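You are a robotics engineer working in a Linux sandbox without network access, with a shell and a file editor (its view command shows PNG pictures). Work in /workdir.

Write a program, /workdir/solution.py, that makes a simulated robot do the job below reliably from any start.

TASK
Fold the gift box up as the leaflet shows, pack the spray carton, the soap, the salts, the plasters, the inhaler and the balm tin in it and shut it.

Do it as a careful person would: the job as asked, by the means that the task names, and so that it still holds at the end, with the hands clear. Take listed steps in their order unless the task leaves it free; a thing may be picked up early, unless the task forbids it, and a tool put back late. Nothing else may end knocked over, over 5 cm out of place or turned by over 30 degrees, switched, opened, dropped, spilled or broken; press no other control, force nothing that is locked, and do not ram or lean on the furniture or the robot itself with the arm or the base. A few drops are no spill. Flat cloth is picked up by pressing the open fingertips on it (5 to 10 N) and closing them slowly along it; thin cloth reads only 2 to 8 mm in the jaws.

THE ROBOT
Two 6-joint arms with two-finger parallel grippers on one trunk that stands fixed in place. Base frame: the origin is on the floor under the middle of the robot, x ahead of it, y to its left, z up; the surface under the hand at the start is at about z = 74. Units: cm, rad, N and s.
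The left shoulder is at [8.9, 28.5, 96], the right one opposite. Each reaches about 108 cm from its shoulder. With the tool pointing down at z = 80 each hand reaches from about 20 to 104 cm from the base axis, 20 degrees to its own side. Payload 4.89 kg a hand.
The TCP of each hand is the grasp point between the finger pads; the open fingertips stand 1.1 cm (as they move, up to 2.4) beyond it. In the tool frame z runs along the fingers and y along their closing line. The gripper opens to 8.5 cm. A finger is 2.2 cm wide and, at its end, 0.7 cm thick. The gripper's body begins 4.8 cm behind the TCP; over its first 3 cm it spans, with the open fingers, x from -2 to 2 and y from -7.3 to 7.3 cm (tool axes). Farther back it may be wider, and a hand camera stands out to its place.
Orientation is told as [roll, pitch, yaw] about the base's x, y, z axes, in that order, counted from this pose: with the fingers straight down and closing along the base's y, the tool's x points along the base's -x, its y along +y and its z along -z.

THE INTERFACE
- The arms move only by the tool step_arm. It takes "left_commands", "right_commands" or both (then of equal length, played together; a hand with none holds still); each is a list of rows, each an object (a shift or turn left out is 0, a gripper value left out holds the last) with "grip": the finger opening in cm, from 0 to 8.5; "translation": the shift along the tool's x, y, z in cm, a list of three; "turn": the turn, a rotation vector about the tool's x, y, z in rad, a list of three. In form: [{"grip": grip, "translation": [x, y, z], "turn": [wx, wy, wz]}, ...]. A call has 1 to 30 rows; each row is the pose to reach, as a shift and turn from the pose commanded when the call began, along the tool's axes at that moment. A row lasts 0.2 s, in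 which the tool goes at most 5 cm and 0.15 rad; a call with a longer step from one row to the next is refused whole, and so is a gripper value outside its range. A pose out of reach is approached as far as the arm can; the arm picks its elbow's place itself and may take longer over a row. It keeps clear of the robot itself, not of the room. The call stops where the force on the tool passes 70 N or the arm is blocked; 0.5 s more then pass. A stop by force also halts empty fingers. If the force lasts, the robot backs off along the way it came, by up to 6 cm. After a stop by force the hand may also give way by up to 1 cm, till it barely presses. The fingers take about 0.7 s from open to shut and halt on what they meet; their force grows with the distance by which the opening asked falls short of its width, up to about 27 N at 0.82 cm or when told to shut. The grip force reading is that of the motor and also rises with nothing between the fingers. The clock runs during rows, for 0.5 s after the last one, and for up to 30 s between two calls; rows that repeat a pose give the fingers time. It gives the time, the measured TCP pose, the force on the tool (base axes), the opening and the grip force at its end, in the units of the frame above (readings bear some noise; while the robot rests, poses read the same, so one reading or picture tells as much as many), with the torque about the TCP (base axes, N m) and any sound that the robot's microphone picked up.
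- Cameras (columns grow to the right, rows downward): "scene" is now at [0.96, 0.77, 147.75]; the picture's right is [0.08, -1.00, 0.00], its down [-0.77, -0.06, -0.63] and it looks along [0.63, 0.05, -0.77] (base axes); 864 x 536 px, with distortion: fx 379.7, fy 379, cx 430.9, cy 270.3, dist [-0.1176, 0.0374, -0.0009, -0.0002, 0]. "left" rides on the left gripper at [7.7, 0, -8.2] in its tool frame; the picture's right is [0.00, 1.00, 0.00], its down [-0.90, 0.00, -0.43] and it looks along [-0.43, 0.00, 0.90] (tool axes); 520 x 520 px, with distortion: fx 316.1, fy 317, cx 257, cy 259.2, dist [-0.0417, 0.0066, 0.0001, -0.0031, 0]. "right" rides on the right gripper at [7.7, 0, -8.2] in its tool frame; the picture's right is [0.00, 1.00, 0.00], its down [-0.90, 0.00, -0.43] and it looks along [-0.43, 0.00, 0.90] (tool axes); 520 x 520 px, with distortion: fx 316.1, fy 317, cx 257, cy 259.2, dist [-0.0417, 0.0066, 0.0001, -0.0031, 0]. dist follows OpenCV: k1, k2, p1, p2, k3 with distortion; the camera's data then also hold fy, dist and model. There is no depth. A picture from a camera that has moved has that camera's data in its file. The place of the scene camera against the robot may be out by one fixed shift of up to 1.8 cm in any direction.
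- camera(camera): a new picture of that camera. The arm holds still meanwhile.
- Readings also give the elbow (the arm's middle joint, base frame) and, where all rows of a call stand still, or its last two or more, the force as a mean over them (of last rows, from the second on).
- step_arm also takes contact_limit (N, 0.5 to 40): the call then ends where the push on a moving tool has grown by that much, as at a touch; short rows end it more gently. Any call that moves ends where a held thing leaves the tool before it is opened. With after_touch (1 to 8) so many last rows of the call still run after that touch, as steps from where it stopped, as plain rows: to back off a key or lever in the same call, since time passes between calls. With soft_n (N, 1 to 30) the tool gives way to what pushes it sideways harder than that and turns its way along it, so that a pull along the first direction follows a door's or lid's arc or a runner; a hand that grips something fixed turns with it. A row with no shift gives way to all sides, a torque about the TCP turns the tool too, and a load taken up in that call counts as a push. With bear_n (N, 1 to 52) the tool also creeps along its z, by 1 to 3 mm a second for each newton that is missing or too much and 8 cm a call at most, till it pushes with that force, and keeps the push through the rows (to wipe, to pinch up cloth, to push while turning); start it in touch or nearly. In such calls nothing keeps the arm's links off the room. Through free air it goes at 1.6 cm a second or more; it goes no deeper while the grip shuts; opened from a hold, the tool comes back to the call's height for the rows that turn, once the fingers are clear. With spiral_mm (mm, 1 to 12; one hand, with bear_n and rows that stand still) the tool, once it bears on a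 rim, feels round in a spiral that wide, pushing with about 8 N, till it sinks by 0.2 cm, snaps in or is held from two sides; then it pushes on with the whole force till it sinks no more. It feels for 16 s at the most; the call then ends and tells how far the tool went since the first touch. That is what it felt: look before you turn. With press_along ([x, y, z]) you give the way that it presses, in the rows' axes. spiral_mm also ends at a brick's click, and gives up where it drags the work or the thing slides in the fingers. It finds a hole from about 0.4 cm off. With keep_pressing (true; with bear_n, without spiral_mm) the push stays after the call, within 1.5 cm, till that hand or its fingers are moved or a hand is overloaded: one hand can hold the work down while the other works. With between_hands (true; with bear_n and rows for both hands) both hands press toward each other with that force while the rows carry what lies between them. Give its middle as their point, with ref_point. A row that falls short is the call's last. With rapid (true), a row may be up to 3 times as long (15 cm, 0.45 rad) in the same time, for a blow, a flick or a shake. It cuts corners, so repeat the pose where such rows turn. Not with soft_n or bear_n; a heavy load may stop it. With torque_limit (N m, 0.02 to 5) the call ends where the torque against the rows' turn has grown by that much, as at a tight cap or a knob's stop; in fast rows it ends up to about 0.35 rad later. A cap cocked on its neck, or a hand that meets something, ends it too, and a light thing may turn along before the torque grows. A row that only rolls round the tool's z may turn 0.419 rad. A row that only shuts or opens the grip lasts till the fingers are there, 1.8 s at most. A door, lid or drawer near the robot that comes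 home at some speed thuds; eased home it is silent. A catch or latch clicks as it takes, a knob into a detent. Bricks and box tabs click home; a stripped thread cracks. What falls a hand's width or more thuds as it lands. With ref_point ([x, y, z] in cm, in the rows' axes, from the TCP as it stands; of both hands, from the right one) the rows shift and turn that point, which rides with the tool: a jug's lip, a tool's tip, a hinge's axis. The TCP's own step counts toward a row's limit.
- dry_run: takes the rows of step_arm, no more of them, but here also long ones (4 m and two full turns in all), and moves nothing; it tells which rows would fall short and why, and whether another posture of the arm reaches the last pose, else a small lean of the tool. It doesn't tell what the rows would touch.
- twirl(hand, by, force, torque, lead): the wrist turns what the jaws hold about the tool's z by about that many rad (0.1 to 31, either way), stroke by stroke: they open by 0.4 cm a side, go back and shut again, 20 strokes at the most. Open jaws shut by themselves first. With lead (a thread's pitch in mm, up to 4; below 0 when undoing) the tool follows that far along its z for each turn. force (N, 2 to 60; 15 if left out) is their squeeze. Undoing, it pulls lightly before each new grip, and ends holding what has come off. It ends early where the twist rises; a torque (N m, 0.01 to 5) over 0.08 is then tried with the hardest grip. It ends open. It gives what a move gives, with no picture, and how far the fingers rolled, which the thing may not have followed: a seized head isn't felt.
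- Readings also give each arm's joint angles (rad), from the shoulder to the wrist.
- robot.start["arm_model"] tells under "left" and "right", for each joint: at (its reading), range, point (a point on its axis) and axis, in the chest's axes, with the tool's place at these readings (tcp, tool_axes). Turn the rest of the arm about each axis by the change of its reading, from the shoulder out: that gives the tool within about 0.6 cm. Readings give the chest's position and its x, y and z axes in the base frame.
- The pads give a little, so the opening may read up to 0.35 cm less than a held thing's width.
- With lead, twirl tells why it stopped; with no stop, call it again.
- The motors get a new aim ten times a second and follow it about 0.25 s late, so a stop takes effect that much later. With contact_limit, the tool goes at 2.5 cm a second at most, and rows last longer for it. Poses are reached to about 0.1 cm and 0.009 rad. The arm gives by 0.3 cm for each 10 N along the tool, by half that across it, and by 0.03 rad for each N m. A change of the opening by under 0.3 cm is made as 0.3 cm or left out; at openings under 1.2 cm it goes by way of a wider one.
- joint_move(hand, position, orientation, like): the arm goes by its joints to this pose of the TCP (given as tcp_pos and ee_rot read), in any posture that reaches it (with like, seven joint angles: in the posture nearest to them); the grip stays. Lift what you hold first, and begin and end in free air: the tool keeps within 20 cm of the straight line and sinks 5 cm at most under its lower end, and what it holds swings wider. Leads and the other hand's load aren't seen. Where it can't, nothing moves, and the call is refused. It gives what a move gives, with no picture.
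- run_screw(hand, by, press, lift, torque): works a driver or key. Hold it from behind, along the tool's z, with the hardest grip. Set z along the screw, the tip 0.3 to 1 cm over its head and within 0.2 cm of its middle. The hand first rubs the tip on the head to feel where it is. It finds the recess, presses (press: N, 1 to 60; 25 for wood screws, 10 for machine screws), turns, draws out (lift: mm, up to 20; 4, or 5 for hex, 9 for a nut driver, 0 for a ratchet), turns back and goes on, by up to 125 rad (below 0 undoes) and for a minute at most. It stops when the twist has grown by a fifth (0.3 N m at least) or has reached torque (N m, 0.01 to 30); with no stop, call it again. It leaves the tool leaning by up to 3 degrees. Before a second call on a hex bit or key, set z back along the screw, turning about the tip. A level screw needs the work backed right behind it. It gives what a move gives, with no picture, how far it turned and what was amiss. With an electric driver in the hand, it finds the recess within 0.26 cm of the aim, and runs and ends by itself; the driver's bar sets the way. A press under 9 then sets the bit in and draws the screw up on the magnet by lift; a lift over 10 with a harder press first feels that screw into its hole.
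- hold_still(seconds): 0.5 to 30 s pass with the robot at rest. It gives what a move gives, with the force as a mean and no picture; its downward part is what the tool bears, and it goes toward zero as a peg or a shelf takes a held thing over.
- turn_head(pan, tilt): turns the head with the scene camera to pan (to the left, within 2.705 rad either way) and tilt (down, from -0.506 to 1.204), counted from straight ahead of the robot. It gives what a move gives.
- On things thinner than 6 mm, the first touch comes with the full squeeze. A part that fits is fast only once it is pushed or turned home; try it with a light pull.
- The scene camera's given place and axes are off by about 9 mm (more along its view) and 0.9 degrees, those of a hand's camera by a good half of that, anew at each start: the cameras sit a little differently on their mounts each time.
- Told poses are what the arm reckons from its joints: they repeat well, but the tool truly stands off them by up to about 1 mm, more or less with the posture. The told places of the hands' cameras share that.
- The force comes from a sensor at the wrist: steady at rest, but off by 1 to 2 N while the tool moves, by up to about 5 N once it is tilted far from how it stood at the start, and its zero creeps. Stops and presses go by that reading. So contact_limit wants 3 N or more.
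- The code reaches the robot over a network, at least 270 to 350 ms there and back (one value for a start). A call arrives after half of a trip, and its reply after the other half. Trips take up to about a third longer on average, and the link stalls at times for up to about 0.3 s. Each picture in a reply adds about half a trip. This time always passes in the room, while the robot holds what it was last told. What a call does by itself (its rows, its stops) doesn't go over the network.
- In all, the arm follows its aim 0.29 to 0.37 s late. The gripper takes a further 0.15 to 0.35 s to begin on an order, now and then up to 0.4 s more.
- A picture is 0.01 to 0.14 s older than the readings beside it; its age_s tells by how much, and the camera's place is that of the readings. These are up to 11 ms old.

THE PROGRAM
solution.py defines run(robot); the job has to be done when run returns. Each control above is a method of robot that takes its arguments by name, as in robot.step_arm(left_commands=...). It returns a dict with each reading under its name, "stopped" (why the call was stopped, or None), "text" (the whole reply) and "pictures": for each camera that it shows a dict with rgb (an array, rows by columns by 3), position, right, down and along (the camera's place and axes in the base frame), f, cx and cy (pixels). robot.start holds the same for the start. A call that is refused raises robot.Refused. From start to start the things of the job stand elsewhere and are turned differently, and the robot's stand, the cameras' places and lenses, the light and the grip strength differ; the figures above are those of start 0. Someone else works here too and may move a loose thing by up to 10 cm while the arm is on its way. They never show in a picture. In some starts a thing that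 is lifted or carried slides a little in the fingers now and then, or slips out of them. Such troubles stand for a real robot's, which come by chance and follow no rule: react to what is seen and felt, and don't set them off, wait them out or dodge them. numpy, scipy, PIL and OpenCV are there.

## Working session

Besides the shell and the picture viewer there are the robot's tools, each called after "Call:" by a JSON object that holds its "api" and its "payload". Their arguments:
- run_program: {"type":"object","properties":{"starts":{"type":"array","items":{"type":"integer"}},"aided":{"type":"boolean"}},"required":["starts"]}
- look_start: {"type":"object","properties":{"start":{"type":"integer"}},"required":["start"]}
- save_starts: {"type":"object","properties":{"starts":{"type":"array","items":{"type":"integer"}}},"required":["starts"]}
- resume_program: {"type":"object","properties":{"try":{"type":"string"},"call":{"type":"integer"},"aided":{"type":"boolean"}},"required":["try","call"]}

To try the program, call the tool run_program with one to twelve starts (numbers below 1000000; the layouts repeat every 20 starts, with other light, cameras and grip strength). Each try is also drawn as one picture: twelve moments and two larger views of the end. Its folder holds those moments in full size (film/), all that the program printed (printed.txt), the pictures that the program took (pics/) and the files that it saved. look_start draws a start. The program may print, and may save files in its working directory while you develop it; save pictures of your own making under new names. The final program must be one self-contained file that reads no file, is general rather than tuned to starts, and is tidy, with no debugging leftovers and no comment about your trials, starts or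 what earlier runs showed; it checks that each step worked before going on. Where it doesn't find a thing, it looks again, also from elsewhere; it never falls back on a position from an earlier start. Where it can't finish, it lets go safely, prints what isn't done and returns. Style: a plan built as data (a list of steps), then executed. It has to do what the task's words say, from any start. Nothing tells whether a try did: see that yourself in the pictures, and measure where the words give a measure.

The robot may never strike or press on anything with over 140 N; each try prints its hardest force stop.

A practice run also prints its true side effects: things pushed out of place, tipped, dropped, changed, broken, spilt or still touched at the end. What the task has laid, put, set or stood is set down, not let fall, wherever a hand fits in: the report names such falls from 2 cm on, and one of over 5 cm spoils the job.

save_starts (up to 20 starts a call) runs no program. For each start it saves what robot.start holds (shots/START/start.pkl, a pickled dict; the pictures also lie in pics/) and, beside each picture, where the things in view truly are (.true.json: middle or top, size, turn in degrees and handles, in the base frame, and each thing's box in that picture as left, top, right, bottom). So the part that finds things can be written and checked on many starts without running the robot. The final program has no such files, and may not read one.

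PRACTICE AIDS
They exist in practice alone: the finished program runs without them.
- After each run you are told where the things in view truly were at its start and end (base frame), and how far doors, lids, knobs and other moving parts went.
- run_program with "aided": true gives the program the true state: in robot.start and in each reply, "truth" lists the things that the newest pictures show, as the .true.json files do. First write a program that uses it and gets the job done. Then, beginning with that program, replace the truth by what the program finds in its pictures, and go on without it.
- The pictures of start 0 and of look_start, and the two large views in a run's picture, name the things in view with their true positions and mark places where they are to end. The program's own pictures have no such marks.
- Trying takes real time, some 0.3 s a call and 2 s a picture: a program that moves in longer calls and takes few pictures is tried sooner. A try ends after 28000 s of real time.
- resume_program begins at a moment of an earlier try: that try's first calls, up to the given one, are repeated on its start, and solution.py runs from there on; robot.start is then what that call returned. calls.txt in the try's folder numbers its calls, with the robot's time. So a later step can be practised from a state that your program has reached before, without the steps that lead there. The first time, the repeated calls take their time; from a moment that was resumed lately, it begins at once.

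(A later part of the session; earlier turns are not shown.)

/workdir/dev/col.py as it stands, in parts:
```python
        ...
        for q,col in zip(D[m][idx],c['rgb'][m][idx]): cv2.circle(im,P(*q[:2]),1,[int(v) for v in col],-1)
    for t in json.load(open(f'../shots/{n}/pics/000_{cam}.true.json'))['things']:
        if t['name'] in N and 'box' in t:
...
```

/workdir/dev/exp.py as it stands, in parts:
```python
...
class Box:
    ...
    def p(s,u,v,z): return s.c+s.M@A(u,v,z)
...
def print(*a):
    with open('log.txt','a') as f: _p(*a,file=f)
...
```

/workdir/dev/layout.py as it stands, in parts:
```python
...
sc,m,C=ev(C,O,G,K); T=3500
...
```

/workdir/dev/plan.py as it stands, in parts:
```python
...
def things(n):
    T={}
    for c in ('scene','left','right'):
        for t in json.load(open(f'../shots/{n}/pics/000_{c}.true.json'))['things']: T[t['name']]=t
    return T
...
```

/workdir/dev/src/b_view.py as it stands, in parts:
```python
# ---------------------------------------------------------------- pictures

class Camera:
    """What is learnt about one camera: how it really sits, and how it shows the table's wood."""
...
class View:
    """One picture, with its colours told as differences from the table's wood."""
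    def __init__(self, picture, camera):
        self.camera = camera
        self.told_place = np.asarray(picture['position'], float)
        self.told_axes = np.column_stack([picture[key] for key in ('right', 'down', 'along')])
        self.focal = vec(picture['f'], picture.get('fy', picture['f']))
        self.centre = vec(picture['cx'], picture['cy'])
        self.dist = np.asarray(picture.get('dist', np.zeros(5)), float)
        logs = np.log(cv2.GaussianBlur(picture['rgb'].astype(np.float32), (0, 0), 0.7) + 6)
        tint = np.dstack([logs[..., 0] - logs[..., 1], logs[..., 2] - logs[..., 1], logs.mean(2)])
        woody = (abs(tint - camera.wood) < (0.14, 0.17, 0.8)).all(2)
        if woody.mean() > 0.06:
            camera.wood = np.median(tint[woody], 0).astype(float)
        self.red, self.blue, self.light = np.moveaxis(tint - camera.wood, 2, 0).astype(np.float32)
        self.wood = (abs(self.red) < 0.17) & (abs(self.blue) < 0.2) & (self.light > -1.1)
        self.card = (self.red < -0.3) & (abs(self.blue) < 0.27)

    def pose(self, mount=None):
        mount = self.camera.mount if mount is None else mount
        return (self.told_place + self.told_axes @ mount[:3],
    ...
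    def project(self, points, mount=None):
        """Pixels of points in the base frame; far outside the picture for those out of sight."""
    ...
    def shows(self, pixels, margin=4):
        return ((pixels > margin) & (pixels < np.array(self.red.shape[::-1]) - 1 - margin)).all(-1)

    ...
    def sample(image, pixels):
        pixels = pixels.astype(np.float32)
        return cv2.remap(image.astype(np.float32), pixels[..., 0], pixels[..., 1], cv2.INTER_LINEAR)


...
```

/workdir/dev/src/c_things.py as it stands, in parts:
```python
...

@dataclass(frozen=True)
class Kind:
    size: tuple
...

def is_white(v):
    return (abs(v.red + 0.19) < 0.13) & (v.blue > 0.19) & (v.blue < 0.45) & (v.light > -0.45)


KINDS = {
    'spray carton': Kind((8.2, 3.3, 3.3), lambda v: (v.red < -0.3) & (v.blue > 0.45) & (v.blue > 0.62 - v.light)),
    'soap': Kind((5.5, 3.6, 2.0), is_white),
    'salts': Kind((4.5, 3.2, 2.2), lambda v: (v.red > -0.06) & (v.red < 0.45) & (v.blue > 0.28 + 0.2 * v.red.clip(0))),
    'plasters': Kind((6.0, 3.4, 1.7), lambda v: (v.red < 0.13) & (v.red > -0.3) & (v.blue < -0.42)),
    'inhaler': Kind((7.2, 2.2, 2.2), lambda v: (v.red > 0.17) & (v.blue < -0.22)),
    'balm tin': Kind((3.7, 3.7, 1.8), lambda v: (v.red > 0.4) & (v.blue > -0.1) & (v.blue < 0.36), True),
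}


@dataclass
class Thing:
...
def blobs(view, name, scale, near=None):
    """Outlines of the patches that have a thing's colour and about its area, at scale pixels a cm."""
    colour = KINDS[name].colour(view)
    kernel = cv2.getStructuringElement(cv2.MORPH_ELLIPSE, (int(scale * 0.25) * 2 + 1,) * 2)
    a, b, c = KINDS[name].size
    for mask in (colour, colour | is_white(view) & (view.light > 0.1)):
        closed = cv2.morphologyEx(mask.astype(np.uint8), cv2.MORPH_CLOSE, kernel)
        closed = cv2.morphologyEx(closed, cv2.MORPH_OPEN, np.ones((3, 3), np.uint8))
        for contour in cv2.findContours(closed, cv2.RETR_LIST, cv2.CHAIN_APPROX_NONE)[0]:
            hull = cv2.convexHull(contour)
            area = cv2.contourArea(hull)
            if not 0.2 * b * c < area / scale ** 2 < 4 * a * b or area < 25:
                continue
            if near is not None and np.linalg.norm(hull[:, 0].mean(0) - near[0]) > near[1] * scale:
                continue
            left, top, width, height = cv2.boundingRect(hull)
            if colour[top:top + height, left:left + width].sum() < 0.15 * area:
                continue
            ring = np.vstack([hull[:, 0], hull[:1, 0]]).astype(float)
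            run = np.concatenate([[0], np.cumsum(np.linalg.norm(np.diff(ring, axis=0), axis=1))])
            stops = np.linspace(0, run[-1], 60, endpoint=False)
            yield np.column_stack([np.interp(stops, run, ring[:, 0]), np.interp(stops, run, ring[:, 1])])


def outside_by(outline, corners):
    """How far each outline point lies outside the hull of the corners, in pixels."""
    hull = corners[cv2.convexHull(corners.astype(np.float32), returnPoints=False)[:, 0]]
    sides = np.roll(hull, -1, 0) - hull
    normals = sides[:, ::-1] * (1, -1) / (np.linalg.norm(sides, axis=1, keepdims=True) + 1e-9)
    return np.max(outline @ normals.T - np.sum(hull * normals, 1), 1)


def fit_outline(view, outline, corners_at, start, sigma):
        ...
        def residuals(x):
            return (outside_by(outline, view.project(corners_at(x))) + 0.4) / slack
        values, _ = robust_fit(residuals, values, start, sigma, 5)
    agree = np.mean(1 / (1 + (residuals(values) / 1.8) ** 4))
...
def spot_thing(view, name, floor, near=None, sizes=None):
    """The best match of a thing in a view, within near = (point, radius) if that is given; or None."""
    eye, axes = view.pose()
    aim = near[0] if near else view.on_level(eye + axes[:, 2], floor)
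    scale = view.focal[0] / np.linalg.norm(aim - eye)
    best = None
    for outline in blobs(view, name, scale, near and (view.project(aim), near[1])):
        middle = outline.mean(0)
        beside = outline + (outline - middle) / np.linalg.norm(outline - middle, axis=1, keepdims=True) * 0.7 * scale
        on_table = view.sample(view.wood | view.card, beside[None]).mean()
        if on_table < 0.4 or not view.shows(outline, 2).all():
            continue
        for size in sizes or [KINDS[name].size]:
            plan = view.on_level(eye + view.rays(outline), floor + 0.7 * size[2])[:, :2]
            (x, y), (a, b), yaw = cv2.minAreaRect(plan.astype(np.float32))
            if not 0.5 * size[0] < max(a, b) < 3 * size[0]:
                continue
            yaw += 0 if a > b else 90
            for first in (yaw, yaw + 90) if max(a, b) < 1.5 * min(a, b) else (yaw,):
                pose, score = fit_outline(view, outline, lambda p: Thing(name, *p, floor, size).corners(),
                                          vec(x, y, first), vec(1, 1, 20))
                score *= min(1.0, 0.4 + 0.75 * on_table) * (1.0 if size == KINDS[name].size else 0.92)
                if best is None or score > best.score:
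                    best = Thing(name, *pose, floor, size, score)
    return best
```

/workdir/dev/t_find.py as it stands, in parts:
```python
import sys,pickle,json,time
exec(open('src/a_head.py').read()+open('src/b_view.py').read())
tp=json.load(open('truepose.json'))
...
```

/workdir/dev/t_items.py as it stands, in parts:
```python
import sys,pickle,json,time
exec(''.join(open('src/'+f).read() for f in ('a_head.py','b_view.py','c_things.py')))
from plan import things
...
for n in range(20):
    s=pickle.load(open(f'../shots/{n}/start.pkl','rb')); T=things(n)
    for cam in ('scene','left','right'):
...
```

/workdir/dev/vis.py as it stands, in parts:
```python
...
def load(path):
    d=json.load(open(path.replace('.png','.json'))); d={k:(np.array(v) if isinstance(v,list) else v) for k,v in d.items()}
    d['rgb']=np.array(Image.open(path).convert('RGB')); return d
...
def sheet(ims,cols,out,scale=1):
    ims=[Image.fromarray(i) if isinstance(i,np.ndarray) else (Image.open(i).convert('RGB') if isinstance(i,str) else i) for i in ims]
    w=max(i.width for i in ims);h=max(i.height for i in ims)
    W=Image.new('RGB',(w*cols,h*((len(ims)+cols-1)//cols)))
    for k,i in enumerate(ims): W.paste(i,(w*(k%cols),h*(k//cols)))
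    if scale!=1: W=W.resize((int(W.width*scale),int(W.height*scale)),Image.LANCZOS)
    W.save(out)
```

```bash
cd /workdir/dev; cat vis.py plan.py layout.py; ls ../runs; ls ../runs/035* ../runs/035*/* | head -50; ls ../shots/0 ../shots/0/*
```

```text
import json,numpy as np,cv2
from PIL import Image
def load(path):
    d=json.load(open(path.replace('.png','.json'))); d={k:(np.array(v) if isinstance(v,list) else v) for k,v in d.items()}
    d['rgb']=np.array(Image.open(path).convert('RGB')); return d
def project(c,P):
    P=np.asarray(P,float)-c['position']
    z=P@c['along']; x=P@c['right']/z; y=P@c['down']/z
    k1,k2,p1,p2,k3=c['dist']; r=x*x+y*y; f=1+k1*r+k2*r*r+k3*r**3
    u=x*f+2*p1*x*y+p2*(r+2*x*x); v=y*f+p1*(r+2*y*y)+2*p2*x*y
    uv=np.stack([c['f']*u+c['cx'],c['fy']*v+c['cy']],-1)
    uv[(z<0.5)|(r>2.2)]=-1000
    return uv
def rect(c,o,ex,ey,xr,yr,res):
    xs=np.arange(xr[0],xr[1],res); ys=np.arange(yr[0],yr[1],res)
    P=np.asarray(o)+xs[None,:,None]*np.asarray(ex)+ys[:,None,None]*np.asarray(ey)
    uv=project(c,P).astype(np.float32)
    return cv2.remap(c['rgb'],uv[...,0],uv[...,1],cv2.INTER_CUBIC)
def sheet(ims,cols,out,scale=1):
    ims=[Image.fromarray(i) if isinstance(i,np.ndarray) else (Image.open(i).convert('RGB') if isinstance(i,str) else i) for i in ims]
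    w=max(i.width for i in ims);h=max(i.height for i in ims)
    W=Image.new('RGB',(w*cols,h*((len(ims)+cols-1)//cols)))
    for k,i in enumerate(ims): W.paste(i,(w*(k%cols),h*(k//cols)))
    if scale!=1: W=W.resize((int(W.width*scale),int(W.height*scale)),Image.LANCZOS)
    W.save(out)
from vis import *
import math,glob
half=np.array([(0,-17.15),(3.6,-17.15),(3.7,-17.45),(6.8,-17.45),(6.9,-17.15),(9.05,-17.15),(9.5,-11.98),(9.85,-11.98),(9.85,-7.2),(9.95,-7.2),(9.95,-12.72),(13.2,-12.72),(14.3,-10.7),(14.3,-6.85),(14.44,-6.85),(14.44,6.85),(14.3,6.85),(14.3,10.3),(13.2,12.33),(9.95,12.33),(9.9,6.9),(9.65,6.9),(9.65,11.95),(9.2,11.95),(9.2,12.55),(10.2,12.9),(11.3,13.9),(12.3,15.3),(13.1,17.0),(13.1,23.1),(9.2,24.6),(9.2,25.25),(8.7,25.25),(7.6,29.2),(0,29.2)])
full=np.vstack([half,half[::-1]*[-1,1]])
def things(n):
    T={}
    for c in ('scene','left','right'):
        for t in json.load(open(f'../shots/{n}/pics/000_{c}.true.json'))['things']: T[t['name']]=t
    return T
if __name__=='__main__':
  ims=[]
  for n in range(20):
    c=load(f'../shots/{n}/pics/000_scene.png'); res=0.3
    im=rect(c,(100,62,74),(0,-1,0),(-1,0,0),(0,130),(0,76),res).copy()
    P=lambda x,y:(int((62-y)/res),int((100-x)/res))
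    T=things(n)
    for k,t in T.items():
        if 'size' in t and 'centre' in t and k!='gift box':
            a=math.radians(t['yaw']); R=np.array([[math.cos(a),-math.sin(a)],[math.sin(a),math.cos(a)]])
            q=[R@np.array([sx*t['size'][0]/2,sy*t['size'][1]/2])+t['centre'][:2] for sx,sy in((1,1),(1,-1),(-1,-1),(-1,1))]
            cv2.polylines(im,[np.array([P(*p) for p in q])],True,(255,0,0) if 'leaf' in k else (255,255,255))
    cv2.putText(im,'%d: %s %.0f'%(n,T['gift box']['centre'][:2],T['gift box']['yaw']),(5,15),0,0.45,(255,255,0),1)
    ims.append(im)
  sheet(ims,4,'/tmp/a.png')
import numpy as np,sys
rng=np.random.default_rng(int(sys.argv[1])); HIGH=int(sys.argv[2])
N=['spray','soap','salts','plasters','inhaler','balm']
S=np.array([(8.2,3.3),(5.5,3.6),(4.5,3.2),(6,3.4),(7.2,2.2),(3.7,3.7)])/2
LO=np.array([-8.2,-5.15]);HI=np.array([8.2,5.45])
def gap(c1,h1,c2,h2): return (abs(c1-c2)-h1-h2).max(-1)
def ev(C,O,G,K):
    H=np.where(O[...,None],S[:,::-1],S); C=np.clip(C,LO+H,HI-H)
    ax=np.eye(2)[G]  # closing axis
    w=(H*ax).sum(-1,keepdims=True)
    FH=ax*(w+1.65)+(1-ax)*1.1
    kn=np.full((6,1),2.65); kx=np.full((6,1),1.6)
    kn[0]=1.9
    KH=ax*(w+kn)+(1-ax)*kx
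    gi=gap(C[:,:,None],H[:,:,None],C[:,None],H[:,None])+np.eye(6)*9
    gf=gap(C[:,:,None],FH[:,:,None],C[:,None],H[:,None]); gf=np.where(K[:,:,None]>K[:,None],gf,9)
    if HIGH: gf[:,0]=9
    gw=np.minimum(9.45-abs(C[...,0])-KH[...,0],C[...,1]-KH[...,1]+6.35)
    ge=gap(np.stack([abs(C[...,0]),C[...,1]],-1),KH,np.array([7.1,6.8]),np.array([2.8,0.3]))
    allg=np.concatenate([gi.reshape(len(C),-1),gf.reshape(len(C),-1),gw,ge],1)
    sc=-np.log(np.exp(-allg*8).sum(1))/8-5*(w[:,0,0]>4)
    return sc,allg.min(1),C
P=3000
C=rng.uniform(LO,HI,(P,6,2));O=rng.integers(0,2,(P,6));G=rng.integers(0,2,(P,6));K=rng.random((P,6))
sc,m,C=ev(C,O,G,K); T=3500
for it in range(T):
    t=0.15*(1-it/T)**2+0.002
    C2=C+rng.normal(0,1,C.shape)*rng.choice([0.05,0.2,0.8,5],(P,1,1))*(rng.random((P,6,1))<0.3)
    O2=O^(rng.random(O.shape)<0.04);G2=G^(rng.random(O.shape)<0.05);K2=np.where(rng.random(O.shape)<0.07,rng.random(O.shape),K)
    s2,m2,C2=ev(C2,O2,G2,K2); a=s2-sc>t*np.log(rng.random(P))
    C[a],O[a],G[a],K[a],sc[a],m[a]=C2[a],O2[a],G2[a],K2[a],s2[a],m2[a]
    if it%500==499:
        o=np.argsort(sc); b,g=o[:P//4],o[-P//4:]; C[b],O[b],G[b],K[b],sc[b],m[b]=C[g],O[g],G[g],K[g],sc[g],m[g]
seen=set()
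for p in np.argsort(-sc):
    key=(tuple(O[p][:5]),tuple(G[p]))
    if key in seen: continue
    seen.add(key); print('%.2f %.2f'%(sc[p],m[p]),'; '.join('%s(%.1f,%.1f)%s g%s'%(N[i],*C[p,i],'UV'[O[p,i]],'UV'[G[p,i]]) for i in np.argsort(K[p])))
    if len(seen)>=5: break
002_start0
003_start0
004_start0
005_start0
006_start0
007_start0
008_start0
009_start0
010_start0
011_start0
012_start0
013_start0
014_start0
015_start0
016_start0
017_start0
018_start0
019_start0
020_start0
021_start0
022_start0
023_start0
024_start0
025_start0
026_start0
027_start0
028_start0
029_start0
030_start0
031_start0
032_start0
033_start0
034_start0
035_start0
../runs/035_start0/calls.txt
../runs/035_start0/film.png
../runs/035_start0/log.txt
../runs/035_start0/printed.txt
../runs/035_start0/solution.py

../runs/035_start0:
calls.txt
film
film.png
log.txt
pics
printed.txt
solution.py

../runs/035_start0/film:
00_328s.png
01_367s.png
02_432s.png
03_482s.png
04_493s.png
05_497s.png
06_507s.png
07_513s.png
08_518s.png
09_522s.png
10_559s.png
11_561s.png

../runs/035_start0/pics:
309_scene.json
309_scene.png
310_scene.json
310_scene.png
311_left.json
311_left.png
312_scene.json
312_scene.png
314_left.json
314_left.png
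315_scene.json
315_scene.png
317_right.json
317_right.png
318_scene.json
318_scene.png
320_left.json
320_left.png
321_scene.json
321_scene.png
../shots/0/start.pkl

../shots/0:
pics
start.pkl

../shots/0/pics:
000_left.json
000_left.png
000_left.true.json
000_right.json
000_right.png
000_right.true.json
000_scene.json
000_scene.png
000_scene.true.json
```

View /workdir/start0/pics/000_scene.png

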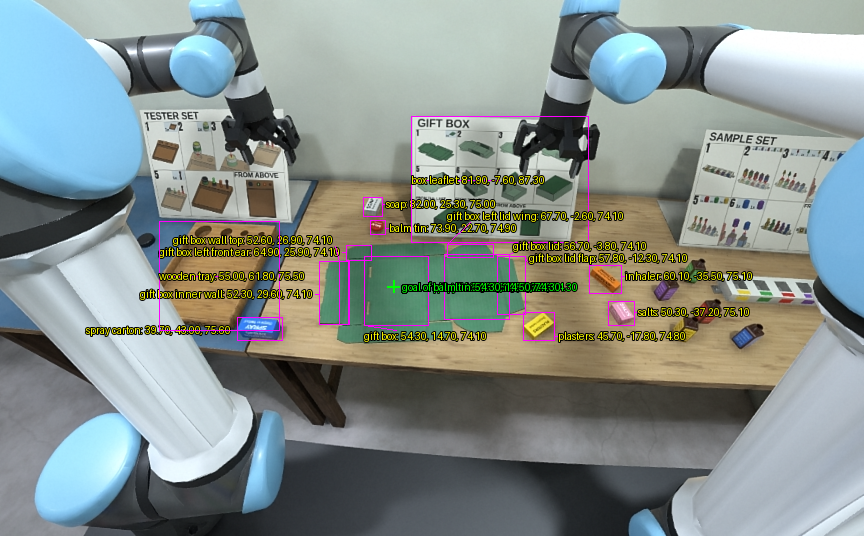

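```bash
cd /workdir/dev; python3 plan.py; python3 -c "
from plan import *
for n in (0,3):
    for k,t in things(n).items():
        if 'now' not in t: print(n,k,{a:b for a,b in t.items() if a not in('name','box')})
"
```

```text
0 gift box {'centre': [54.3, 14.7, 74.1], 'size': [19.3, 14.3, 0.3], 'yaw': -172.0, 'tilt': 0, 'foot_top_z': [74.0, 74.3]}
0 spray carton {'centre': [39.7, 43.0, 75.6], 'size': [8.2, 3.3, 3.3], 'yaw': 90.0, 'tilt': 0, 'foot_top_z': [74.0, 77.3]}
0 gift box inside {'top': [54.3, 14.5, 74.3], 'size': [16.6, 10.6], 'yaw': -172.0}
0 soap {'centre': [82.0, 25.3, 75.0], 'size': [5.5, 3.6, 2.0], 'yaw': -8.0, 'tilt': 0, 'foot_top_z': [74.0, 76.0]}
0 salts {'centre': [50.3, -37.2, 75.1], 'size': [4.5, 3.2, 2.2], 'yaw': -161.0, 'tilt': 0, 'foot_top_z': [74.0, 76.2]}
0 plasters {'centre': [45.7, -17.8, 74.8], 'size': [6.0, 3.4, 1.7], 'yaw': 130.0, 'tilt': 0, 'foot_top_z': [74.0, 75.7]}
0 inhaler {'centre': [60.1, -35.5, 75.1], 'size': [7.2, 2.2, 2.2], 'yaw': -140.0, 'tilt': 0, 'foot_top_z': [74.0, 76.2]}
0 balm tin {'centre': [73.9, 22.7, 74.9], 'size': [3.7, 3.7, 1.8], 'yaw': 73.0, 'tilt': 0, 'foot_top_z': [74.0, 75.8]}
0 box leaflet {'centre': [81.9, -7.6, 87.3], 'size': [42.0, 19.3, 26.5], 'yaw': -88.0, 'tilt': 0, 'foot_top_z': [74.0, 100.5]}
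0 wooden tray {'centre': [55.0, 61.8, 75.5], 'size': [24.0, 30.8, 3.0], 'yaw': -90.0, 'tilt': 0, 'foot_top_z': [74.0, 77.0]}
3 gift box {'centre': [51.9, -7.5, 74.1], 'size': [19.3, 14.3, 0.3], 'yaw': 11.0, 'tilt': 0, 'foot_top_z': [74.0, 74.3]}
3 spray carton {'centre': [49.6, 38.5, 75.6], 'size': [8.2, 3.3, 3.3], 'yaw': 45.0, 'tilt': 0, 'foot_top_z': [74.0, 77.3]}
3 gift box inside {'top': [51.9, -7.3, 74.3], 'size': [16.6, 10.6], 'yaw': 11.0}
3 soap {'centre': [61.7, 22.3, 75.0], 'size': [5.5, 3.6, 2.0], 'yaw': -53.0, 'tilt': 0, 'foot_top_z': [74.0, 76.0]}
3 salts {'centre': [58.3, -38.6, 75.1], 'size': [4.5, 3.2, 2.2], 'yaw': 76.0, 'tilt': 0, 'foot_top_z': [74.0, 76.2]}
3 plasters {'centre': [72.2, -27.5, 74.8], 'size': [6.0, 3.4, 1.7], 'yaw': -103.0, 'tilt': 0, 'foot_top_z': [74.0, 75.7]}
3 inhaler {'centre': [51.6, -34.2, 75.1], 'size': [7.2, 2.2, 2.2], 'yaw': -84.0, 'tilt': 0, 'foot_top_z': [74.0, 76.2]}
3 balm tin {'centre': [65.1, 14.6, 74.9], 'size': [3.7, 3.7, 1.8], 'yaw': 8.0, 'tilt': 0, 'foot_top_z': [74.0, 75.8]}
3 purple sample bottle {'centre': [56.6, -49.0, 77.5], 'size': [3.0, 3.0, 7.0], 'yaw': -78.0, 'tilt': 0, 'foot_top_z': [74.0, 81.0]}
3 yellow sample bottle {'centre': [45.6, -50.0, 77.5], 'size': [3.0, 3.0, 7.0], 'yaw': -105.0, 'tilt': 0, 'foot_top_z': [74.0, 81.0]}
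3 green sample bottle {'centre': [62.6, -58.0, 77.5], 'size': [3.0, 3.0, 7.0], 'yaw': -96.0, 'tilt': 0, 'foot_top_z': [74.0, 81.0]}
3 red sample bottle {'centre': [50.6, -57.0, 77.5], 'size': [3.0, 3.0, 7.0], 'yaw': -87.0, 'tilt': 0, 'foot_top_z': [74.0, 81.0]}
```

View /tmp/a.png

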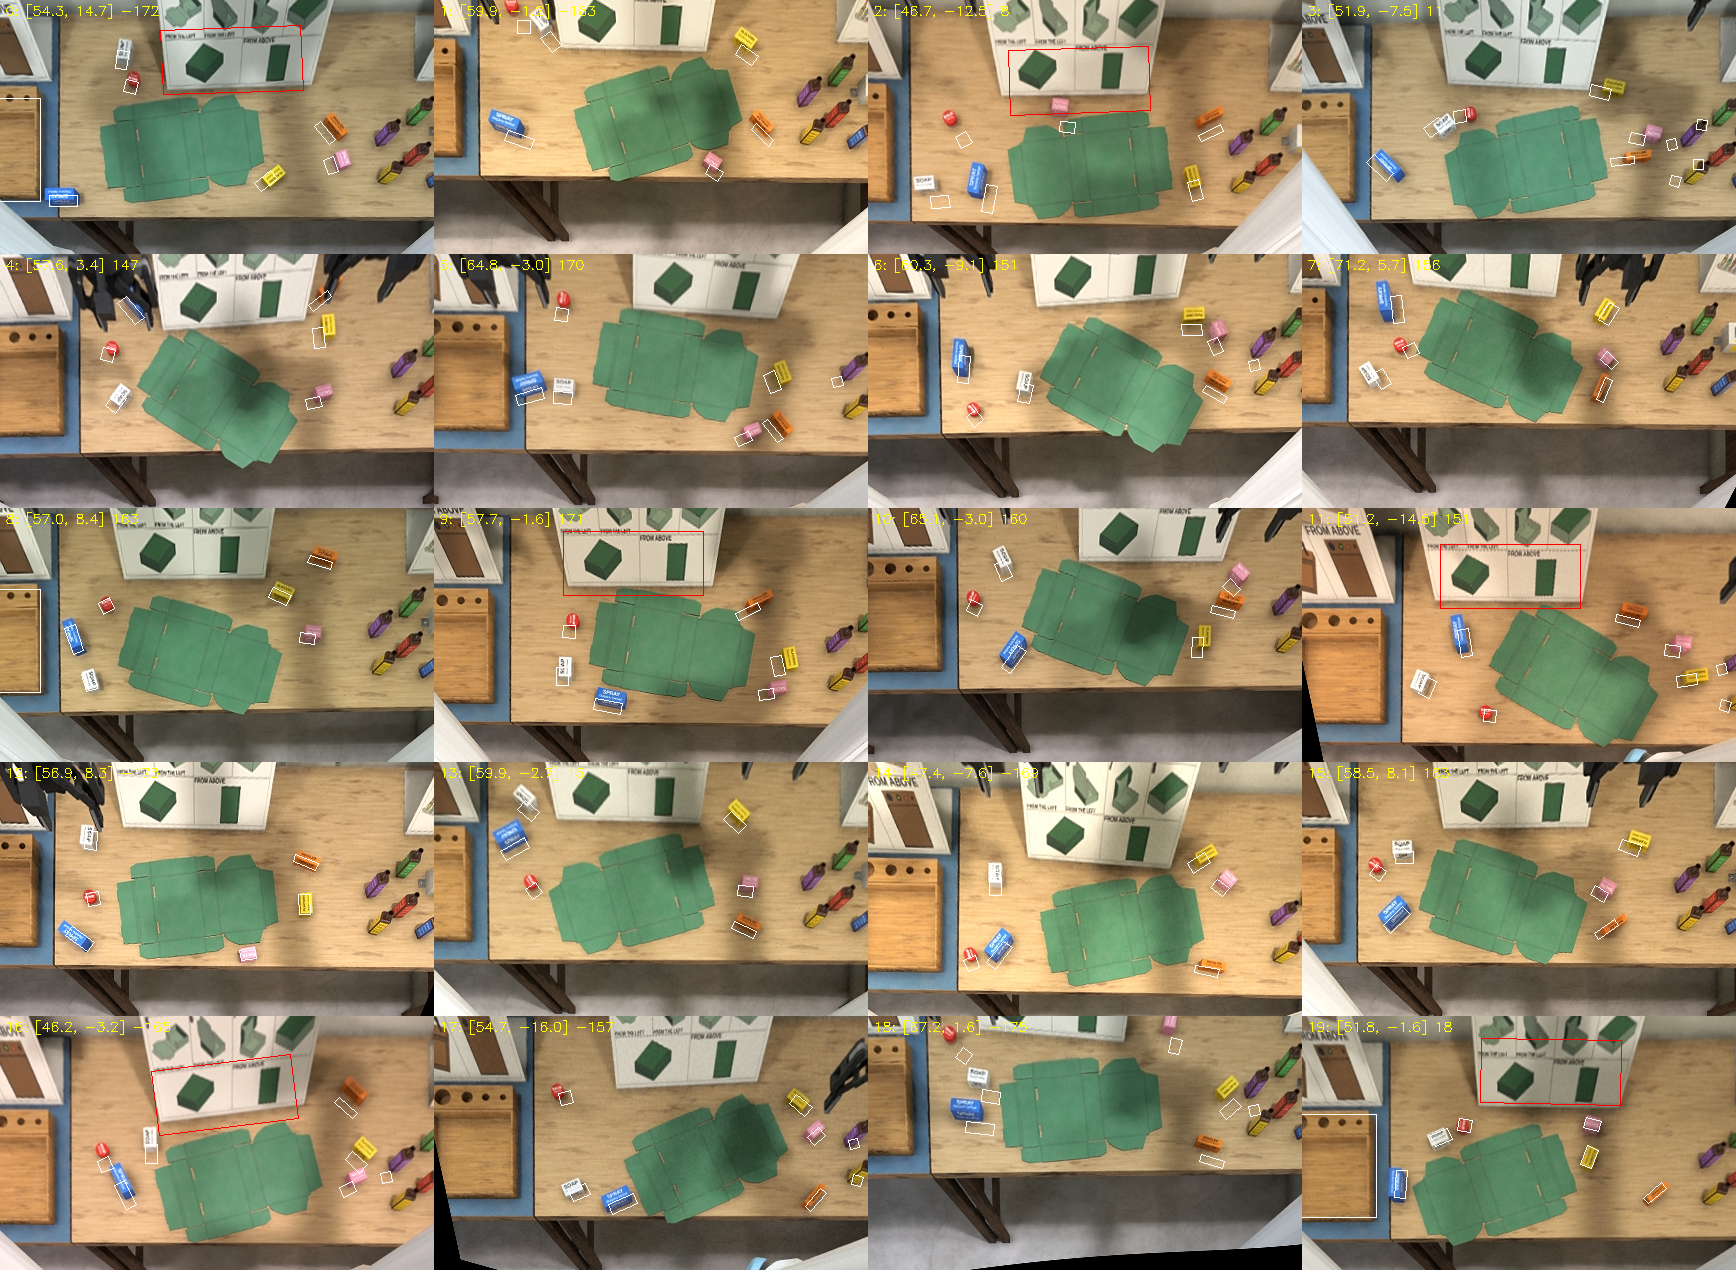

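```bash
cd /workdir/dev; cat > t_mask.py <<'E'
import sys,pickle,json,time
exec(''.join(open('src/'+f).read() for f in ('a_head.py','b_view.py','c_things.py')))
from plan import things
from vis import sheet
ims=[]
for k in sys.argv[1].split(','):
  k=[x for x in KINDS if x.startswith(k)][0]; cnt=0
  for cam in ('left','right','scene'):
    cnt=0
    for n in range(20):
        s=pickle.load(open(f'../shots/{n}/start.pkl','rb')); t=things(n)[k]
        v=View(s['pictures'][cam],Camera(1.5,1.2)); p=v.project(np.array(t['centre']))
        if not v.shows(p,45) or (cam!='scene' and p[1]>280): continue
        r=40 if cam!='scene' else 28
        if cam=='scene':
            tt=[x for x in json.load(open(f'../shots/{n}/pics/000_scene.true.json'))['things'] if x['name']==k]
            if not tt: continue
            b=tt[0]['box']; p=np.array([b[0]+b[2],b[1]+b[3]])/2
        x,y=p.astype(int); c=s['pictures'][cam]['rgb'][y-r:y+r,x-r:x+r]; m=KINDS[k].colour(v)[y-r:y+r,x-r:x+r]
        c=cv2.resize(c,(110,110),interpolation=cv2.INTER_NEAREST); m=cv2.resize(m.astype(np.uint8)*255,(110,110),interpolation=cv2.INTER_NEAREST)
        cv2.putText(c,'%d%s'%(n,cam[0]),(2,12),0,0.4,(0,0,0))
        ims.append(np.vstack([c,np.dstack([m]*3)])); cnt+=1
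        if cnt>=7: break
  while len(ims)%14: ims.append(np.zeros_like(ims[0]))
sheet(ims,14,'/tmp/a.png')
E
python3 t_mask.py spray,salts,balm; (sed -e 's/K=rng.random((P,6))/K=np.tile(np.arange(6.),(P,1))/; s/K2=np.where(.*$/K2=K/' layout.py > /tmp/layout2.py; timeout 500 python3 /tmp/layout2.py 1 0 > /tmp/l2.txt 2>&1 &)
```

```text
(no output)
```

View /tmp/a.png

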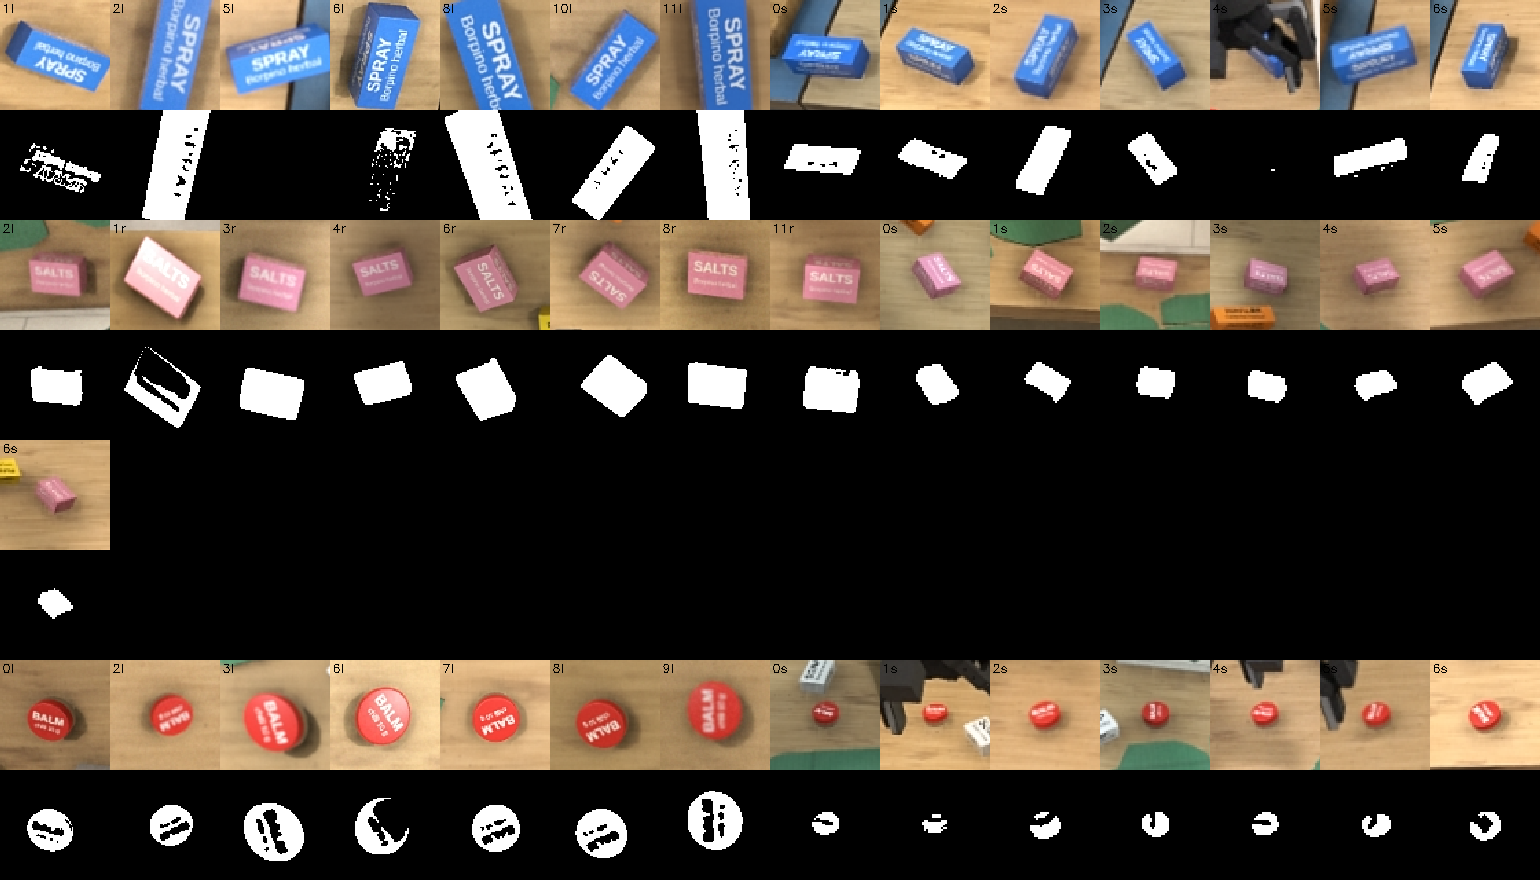

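```bash
cd /workdir/dev; cat > t_col.py <<'E'
import sys,pickle,json,time
exec(''.join(open('src/'+f).read() for f in ('a_head.py','b_view.py','c_things.py')))
from plan import things
from vis import sheet
P={}
def add(k,v,m): P.setdefault(k,[]).append(np.column_stack([v.red[m],v.blue[m],v.light[m]]))
for n in range(20):
    s=pickle.load(open(f'../shots/{n}/start.pkl','rb'))
    for cam in ('scene','left','right'):
        v=View(s['pictures'][cam],Camera(1.5,1.2))
        for t in json.load(open(f'../shots/{n}/pics/000_{cam}.true.json'))['things']:
            k=t['name']; b=[int(x) for x in t['box']]
            if k in KINDS or 'bottle' in k:
                m=np.zeros(v.red.shape,bool); m[max(0,b[1]+2):b[3]-1,max(0,b[0]+2):b[2]-1]=True
                add(k if k in KINDS else 'bottles',v,m)
        if cam=='scene':
            m=np.zeros(v.red.shape,bool); m[200:330,120:300]=True; m&=(v.blue>0.3); add('left area',v,m)
            m=np.zeros(v.red.shape,bool); m[200:330,330:600]=True; add('middle',v,m)
ims=[]
for k,p in P.items():
  p=np.vstack(p)
  for (a,b,ra,rb) in ((0,1,(-1.6,1.6),(-1.6,1.6)),)+(((2,1,(-2,1.2),(-1.6,1.6)),) if k in('spray carton','left area','salts') else ()):
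    H=np.histogram2d(p[:,b],p[:,a],160,[rb,ra])[0][::-1]
    im=cv2.applyColorMap((255*np.log1p(H)/np.log1p(H.max())).astype(np.uint8),cv2.COLORMAP_INFERNO)[...,::-1]
    im=cv2.resize(im,(320,320),interpolation=cv2.INTER_NEAREST)
    for q in np.arange(-2,2,0.5):
        x=int((q-ra[0])/(ra[1]-ra[0])*320); y=int(320-(q-rb[0])/(rb[1]-rb[0])*320)
        c=(200,200,200) if q==0 else (70,70,70)
        cv2.line(im,(x,0),(x,320),c); cv2.line(im,(0,y),(320,y),c)
    cv2.putText(im,k+(' red-blue' if a==0 else ' light-blue'),(3,12),0,0.45,(255,255,255)); ims.append(im)
sheet(ims,4,'/tmp/a.png')
E
python3 t_col.py
```

```text
Traceback (most recent call last):
  File "/workdir/dev/t_col.py", line 12, in <module>
    k=t['name']; b=[int(x) for x in t['box']]
                                    ~^^^^^^^
KeyError: 'box'
```

View /tmp/a.png

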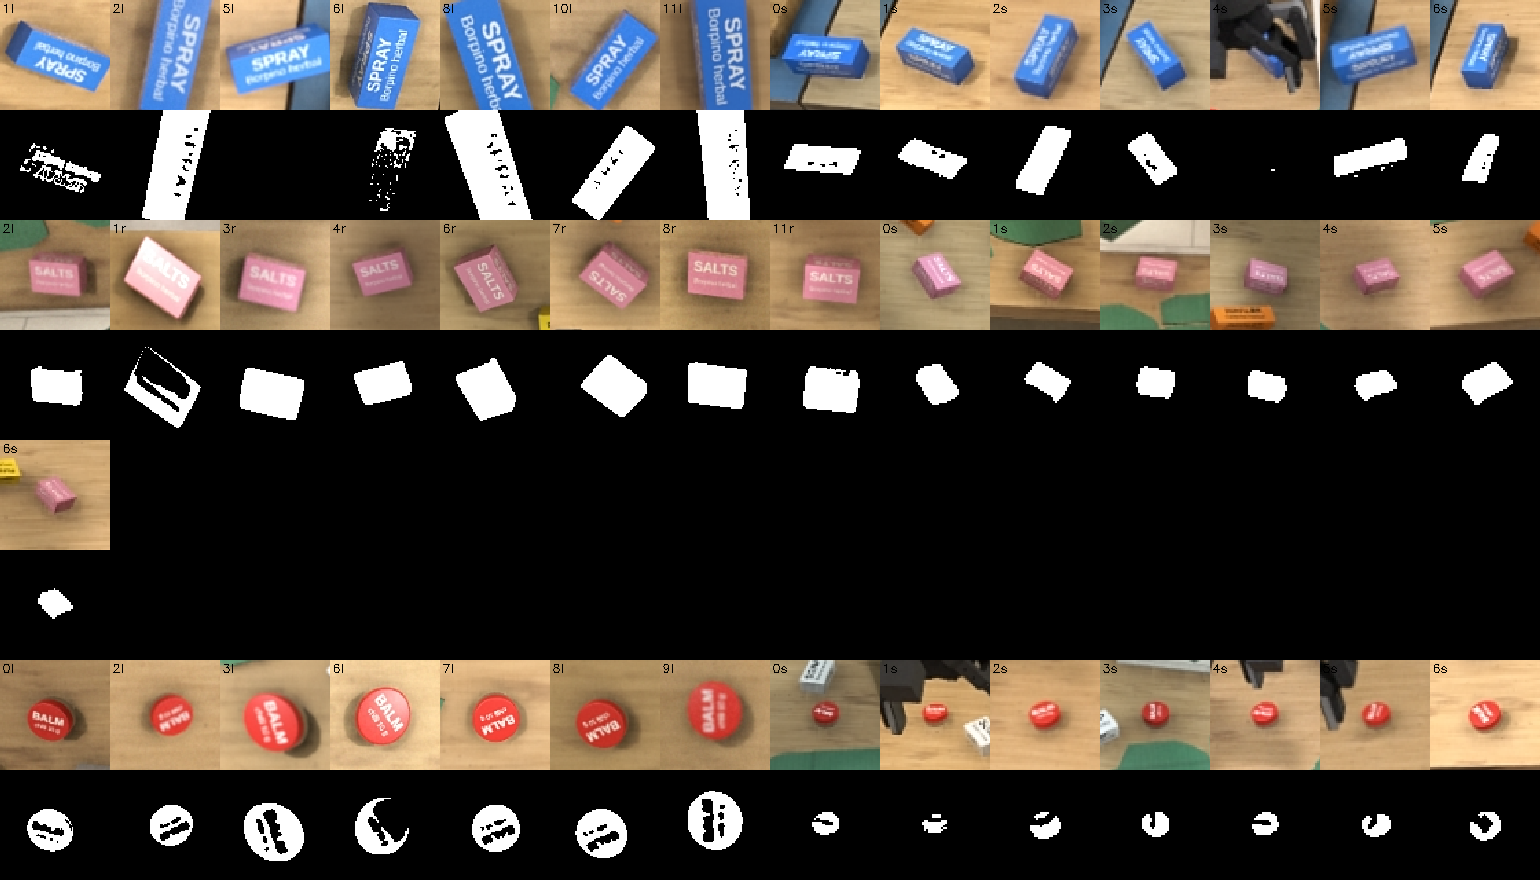

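```bash
cd /workdir/dev; sed -i "s/b=\[int(x) for x in t\['box'\]\]/b=[int(x) for x in t.get('box',[0,0,1,1])]/" t_col.py; python3 t_col.py
```

```text
(no output)
```

View /tmp/a.png

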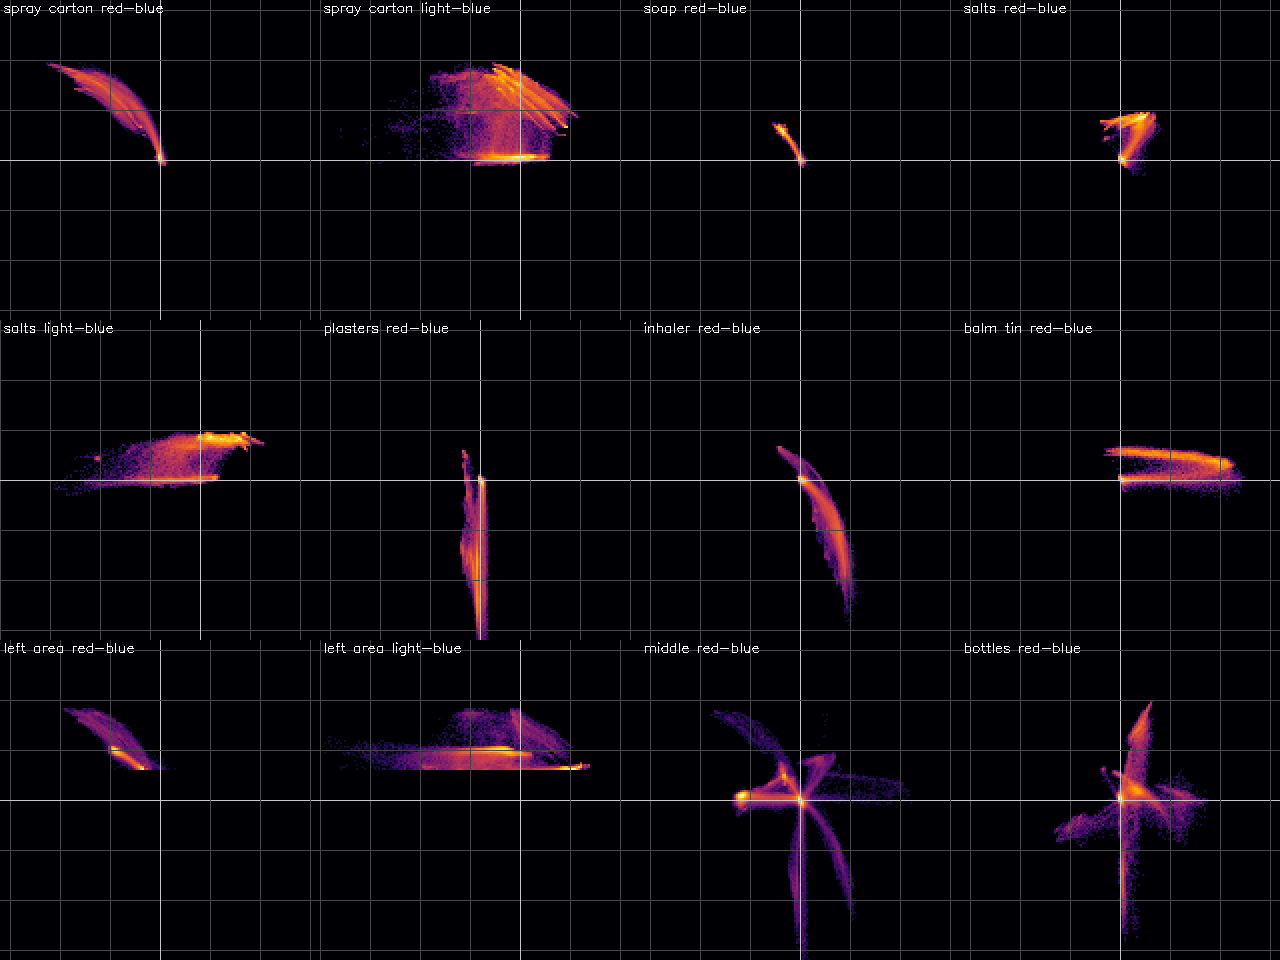

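```bash
cd /workdir/dev; python3 - <<'E'
import re
p='src/c_things.py'; s=open(p).read()
a=s.index("def is_white"); b=s.index("@dataclass\nclass Thing")
s=s[:a]+'''KINDS = {
    'spray carton': Kind((8.2, 3.3, 3.3), lambda v: (v.red < -0.1) & (v.blue > np.where(v.light > 0.2, 0.42, 0.59))),
    'soap': Kind((5.5, 3.6, 2.0), lambda v: v.white),
    'salts': Kind((4.5, 3.2, 2.2), lambda v: (v.red > -0.05) & (v.red < v.blue) & (v.blue > 0.2) & (v.blue < 0.53)),
    'plasters': Kind((6.0, 3.4, 1.7), lambda v: (v.red < 0.12) & (v.red > -0.3) & (v.blue < -0.35)),
    'inhaler': Kind((7.2, 2.2, 2.2), lambda v: (v.red > 0.15) & (v.blue < -0.2)),
    'balm tin': Kind((3.7, 3.7, 1.8), lambda v: (v.red > 0.36) & (v.blue > -0.1) & (v.blue < 0.34), True),
}


'''+s[b:]
s=s.replace("for mask in (colour, colour | is_white(view) & (view.light > 0.1)):","for mask in (colour, colour | view.white & (view.light > 0.1), ~(view.wood | view.card)):")
s=s.replace("""            return (outside_by(outline, view.project(corners_at(x))) + 0.4) / slack
""","""            gaps = outside_by(outline, view.project(corners_at(x)))
            return (gaps - np.clip(gaps.mean(), -1.3, 0.7)) / slack
""")
s=s.replace("< 0.15 * area","< 0.25 * area")
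s=s.replace("score *= min(1.0, 0.4 + 0.75 * on_table)","score *= min(1.0, 0.2 + 0.9 * on_table)")
s=s.replace("view.sample(view.wood | view.card, beside[None])","view.sample(view.wood | view.card | view.mat, beside[None])")
open(p,'w').write(s)
p='src/b_view.py'; s=open(p).read()
s=s.replace("""        self.card = (self.red < -0.3) & (abs(self.blue) < 0.27)
""","""        self.card = (self.red < -0.3) & (abs(self.blue) < 0.27)
        self.mat = (self.red < -0.36) & (self.blue > 0.38) & (self.blue < 0.59) & (self.light < 0.2)
        self.white = (abs(self.red + 0.19) < 0.13) & (self.blue > 0.19) & (self.blue < 0.42) & (self.light > -0.45)
""")
open(p,'w').write(s)
E
python3 t_items.py; cat /tmp/l2.txt
```

```text
1 scene soap weak 0.78 err 1.4 11
1 right soap WRONG 0.71 at 48 -22 
4 scene spray carton WRONG 0.41 at 49 -68 visible
4 scene inhaler WRONG 0.25 at 58 67 visible
12 right salts missed
13 scene balm tin WRONG 0.94 at 57 -58 visible
14 left spray carton missed
14 right inhaler weak 0.21 err 1.8 16
15 right soap WRONG 0.75 at 110 -29 
15 right plasters weak 0.58 err 0.0 1
spray carton 1 19 [0.99 0.22 0.67] 0.85 [0.61 2.15]
spray carton 0 13 [0.99 0.53 0.18] 0.92 [0.99 0.84]
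soap 1 20 [0.99 0.39 1.06] 0.78 [ 1.37 11.27]
soap 0 17 [0.98 0.59 0.64] 0.8 [0.9  1.68]
salts 1 20 [0.99 0.29 0.72] 0.88 [0.57 2.62]
salts 0 17 [0.99 0.51 0.71] 0.84 [0.8 1.6]
plasters 1 20 [0.99 0.32 0.74] 0.95 [0.66 3.45]
plasters 0 17 [0.98 0.57 0.45] 0.58 [1.01 1.09]
inhaler 1 19 [0.99 0.19 0.75] 0.96 [0.45 1.67]
inhaler 0 19 [0.98 0.56 0.4 ] 0.21 [ 1.77 15.86]
balm tin 1 19 [0.95 0.45 0.  ] 0.92 [1.14 0.  ]
balm tin 0 19 [0.88 0.49 0.  ] 0.72 [1.13 0.  ]
27.852978706359863
```

```bash
cd /workdir/dev; cat > t_case.py <<'E'
import sys,pickle,json,time
exec(''.join(open('src/'+f).read() for f in ('a_head.py','b_view.py','c_things.py')))
from plan import things
from vis import sheet
ims=[]
for n,cam,k,at in ((13,'scene','balm tin',(57,-58,75)),(12,'right','salts',0),(14,'left','spray carton',0),(1,'scene','soap',0),(14,'right','inhaler',0),(15,'right','plasters',0)):
    s=pickle.load(open(f'../shots/{n}/start.pkl','rb')); t=things(n)[k]
    v=View(s['pictures'][cam],Camera(1.5,1.2)); p=v.project(np.array(at or t['centre'],float)); r=50
    x,y=np.clip(p.astype(int),r,520-r if cam!='scene' else 900); c=s['pictures'][cam]['rgb'][y-r:y+r,x-r:x+r]; m=np.dstack([KINDS[k].colour(v),v.card,v.wood])[y-r:y+r,x-r:x+r]
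    ims.append(np.vstack([cv2.resize(c,(220,220),interpolation=0),cv2.resize(m.astype(np.uint8)*255,(220,220),interpolation=0)]))
sheet(ims,6,'/tmp/a.png')
E
python3 t_case.py
```

```text
(no output)
```

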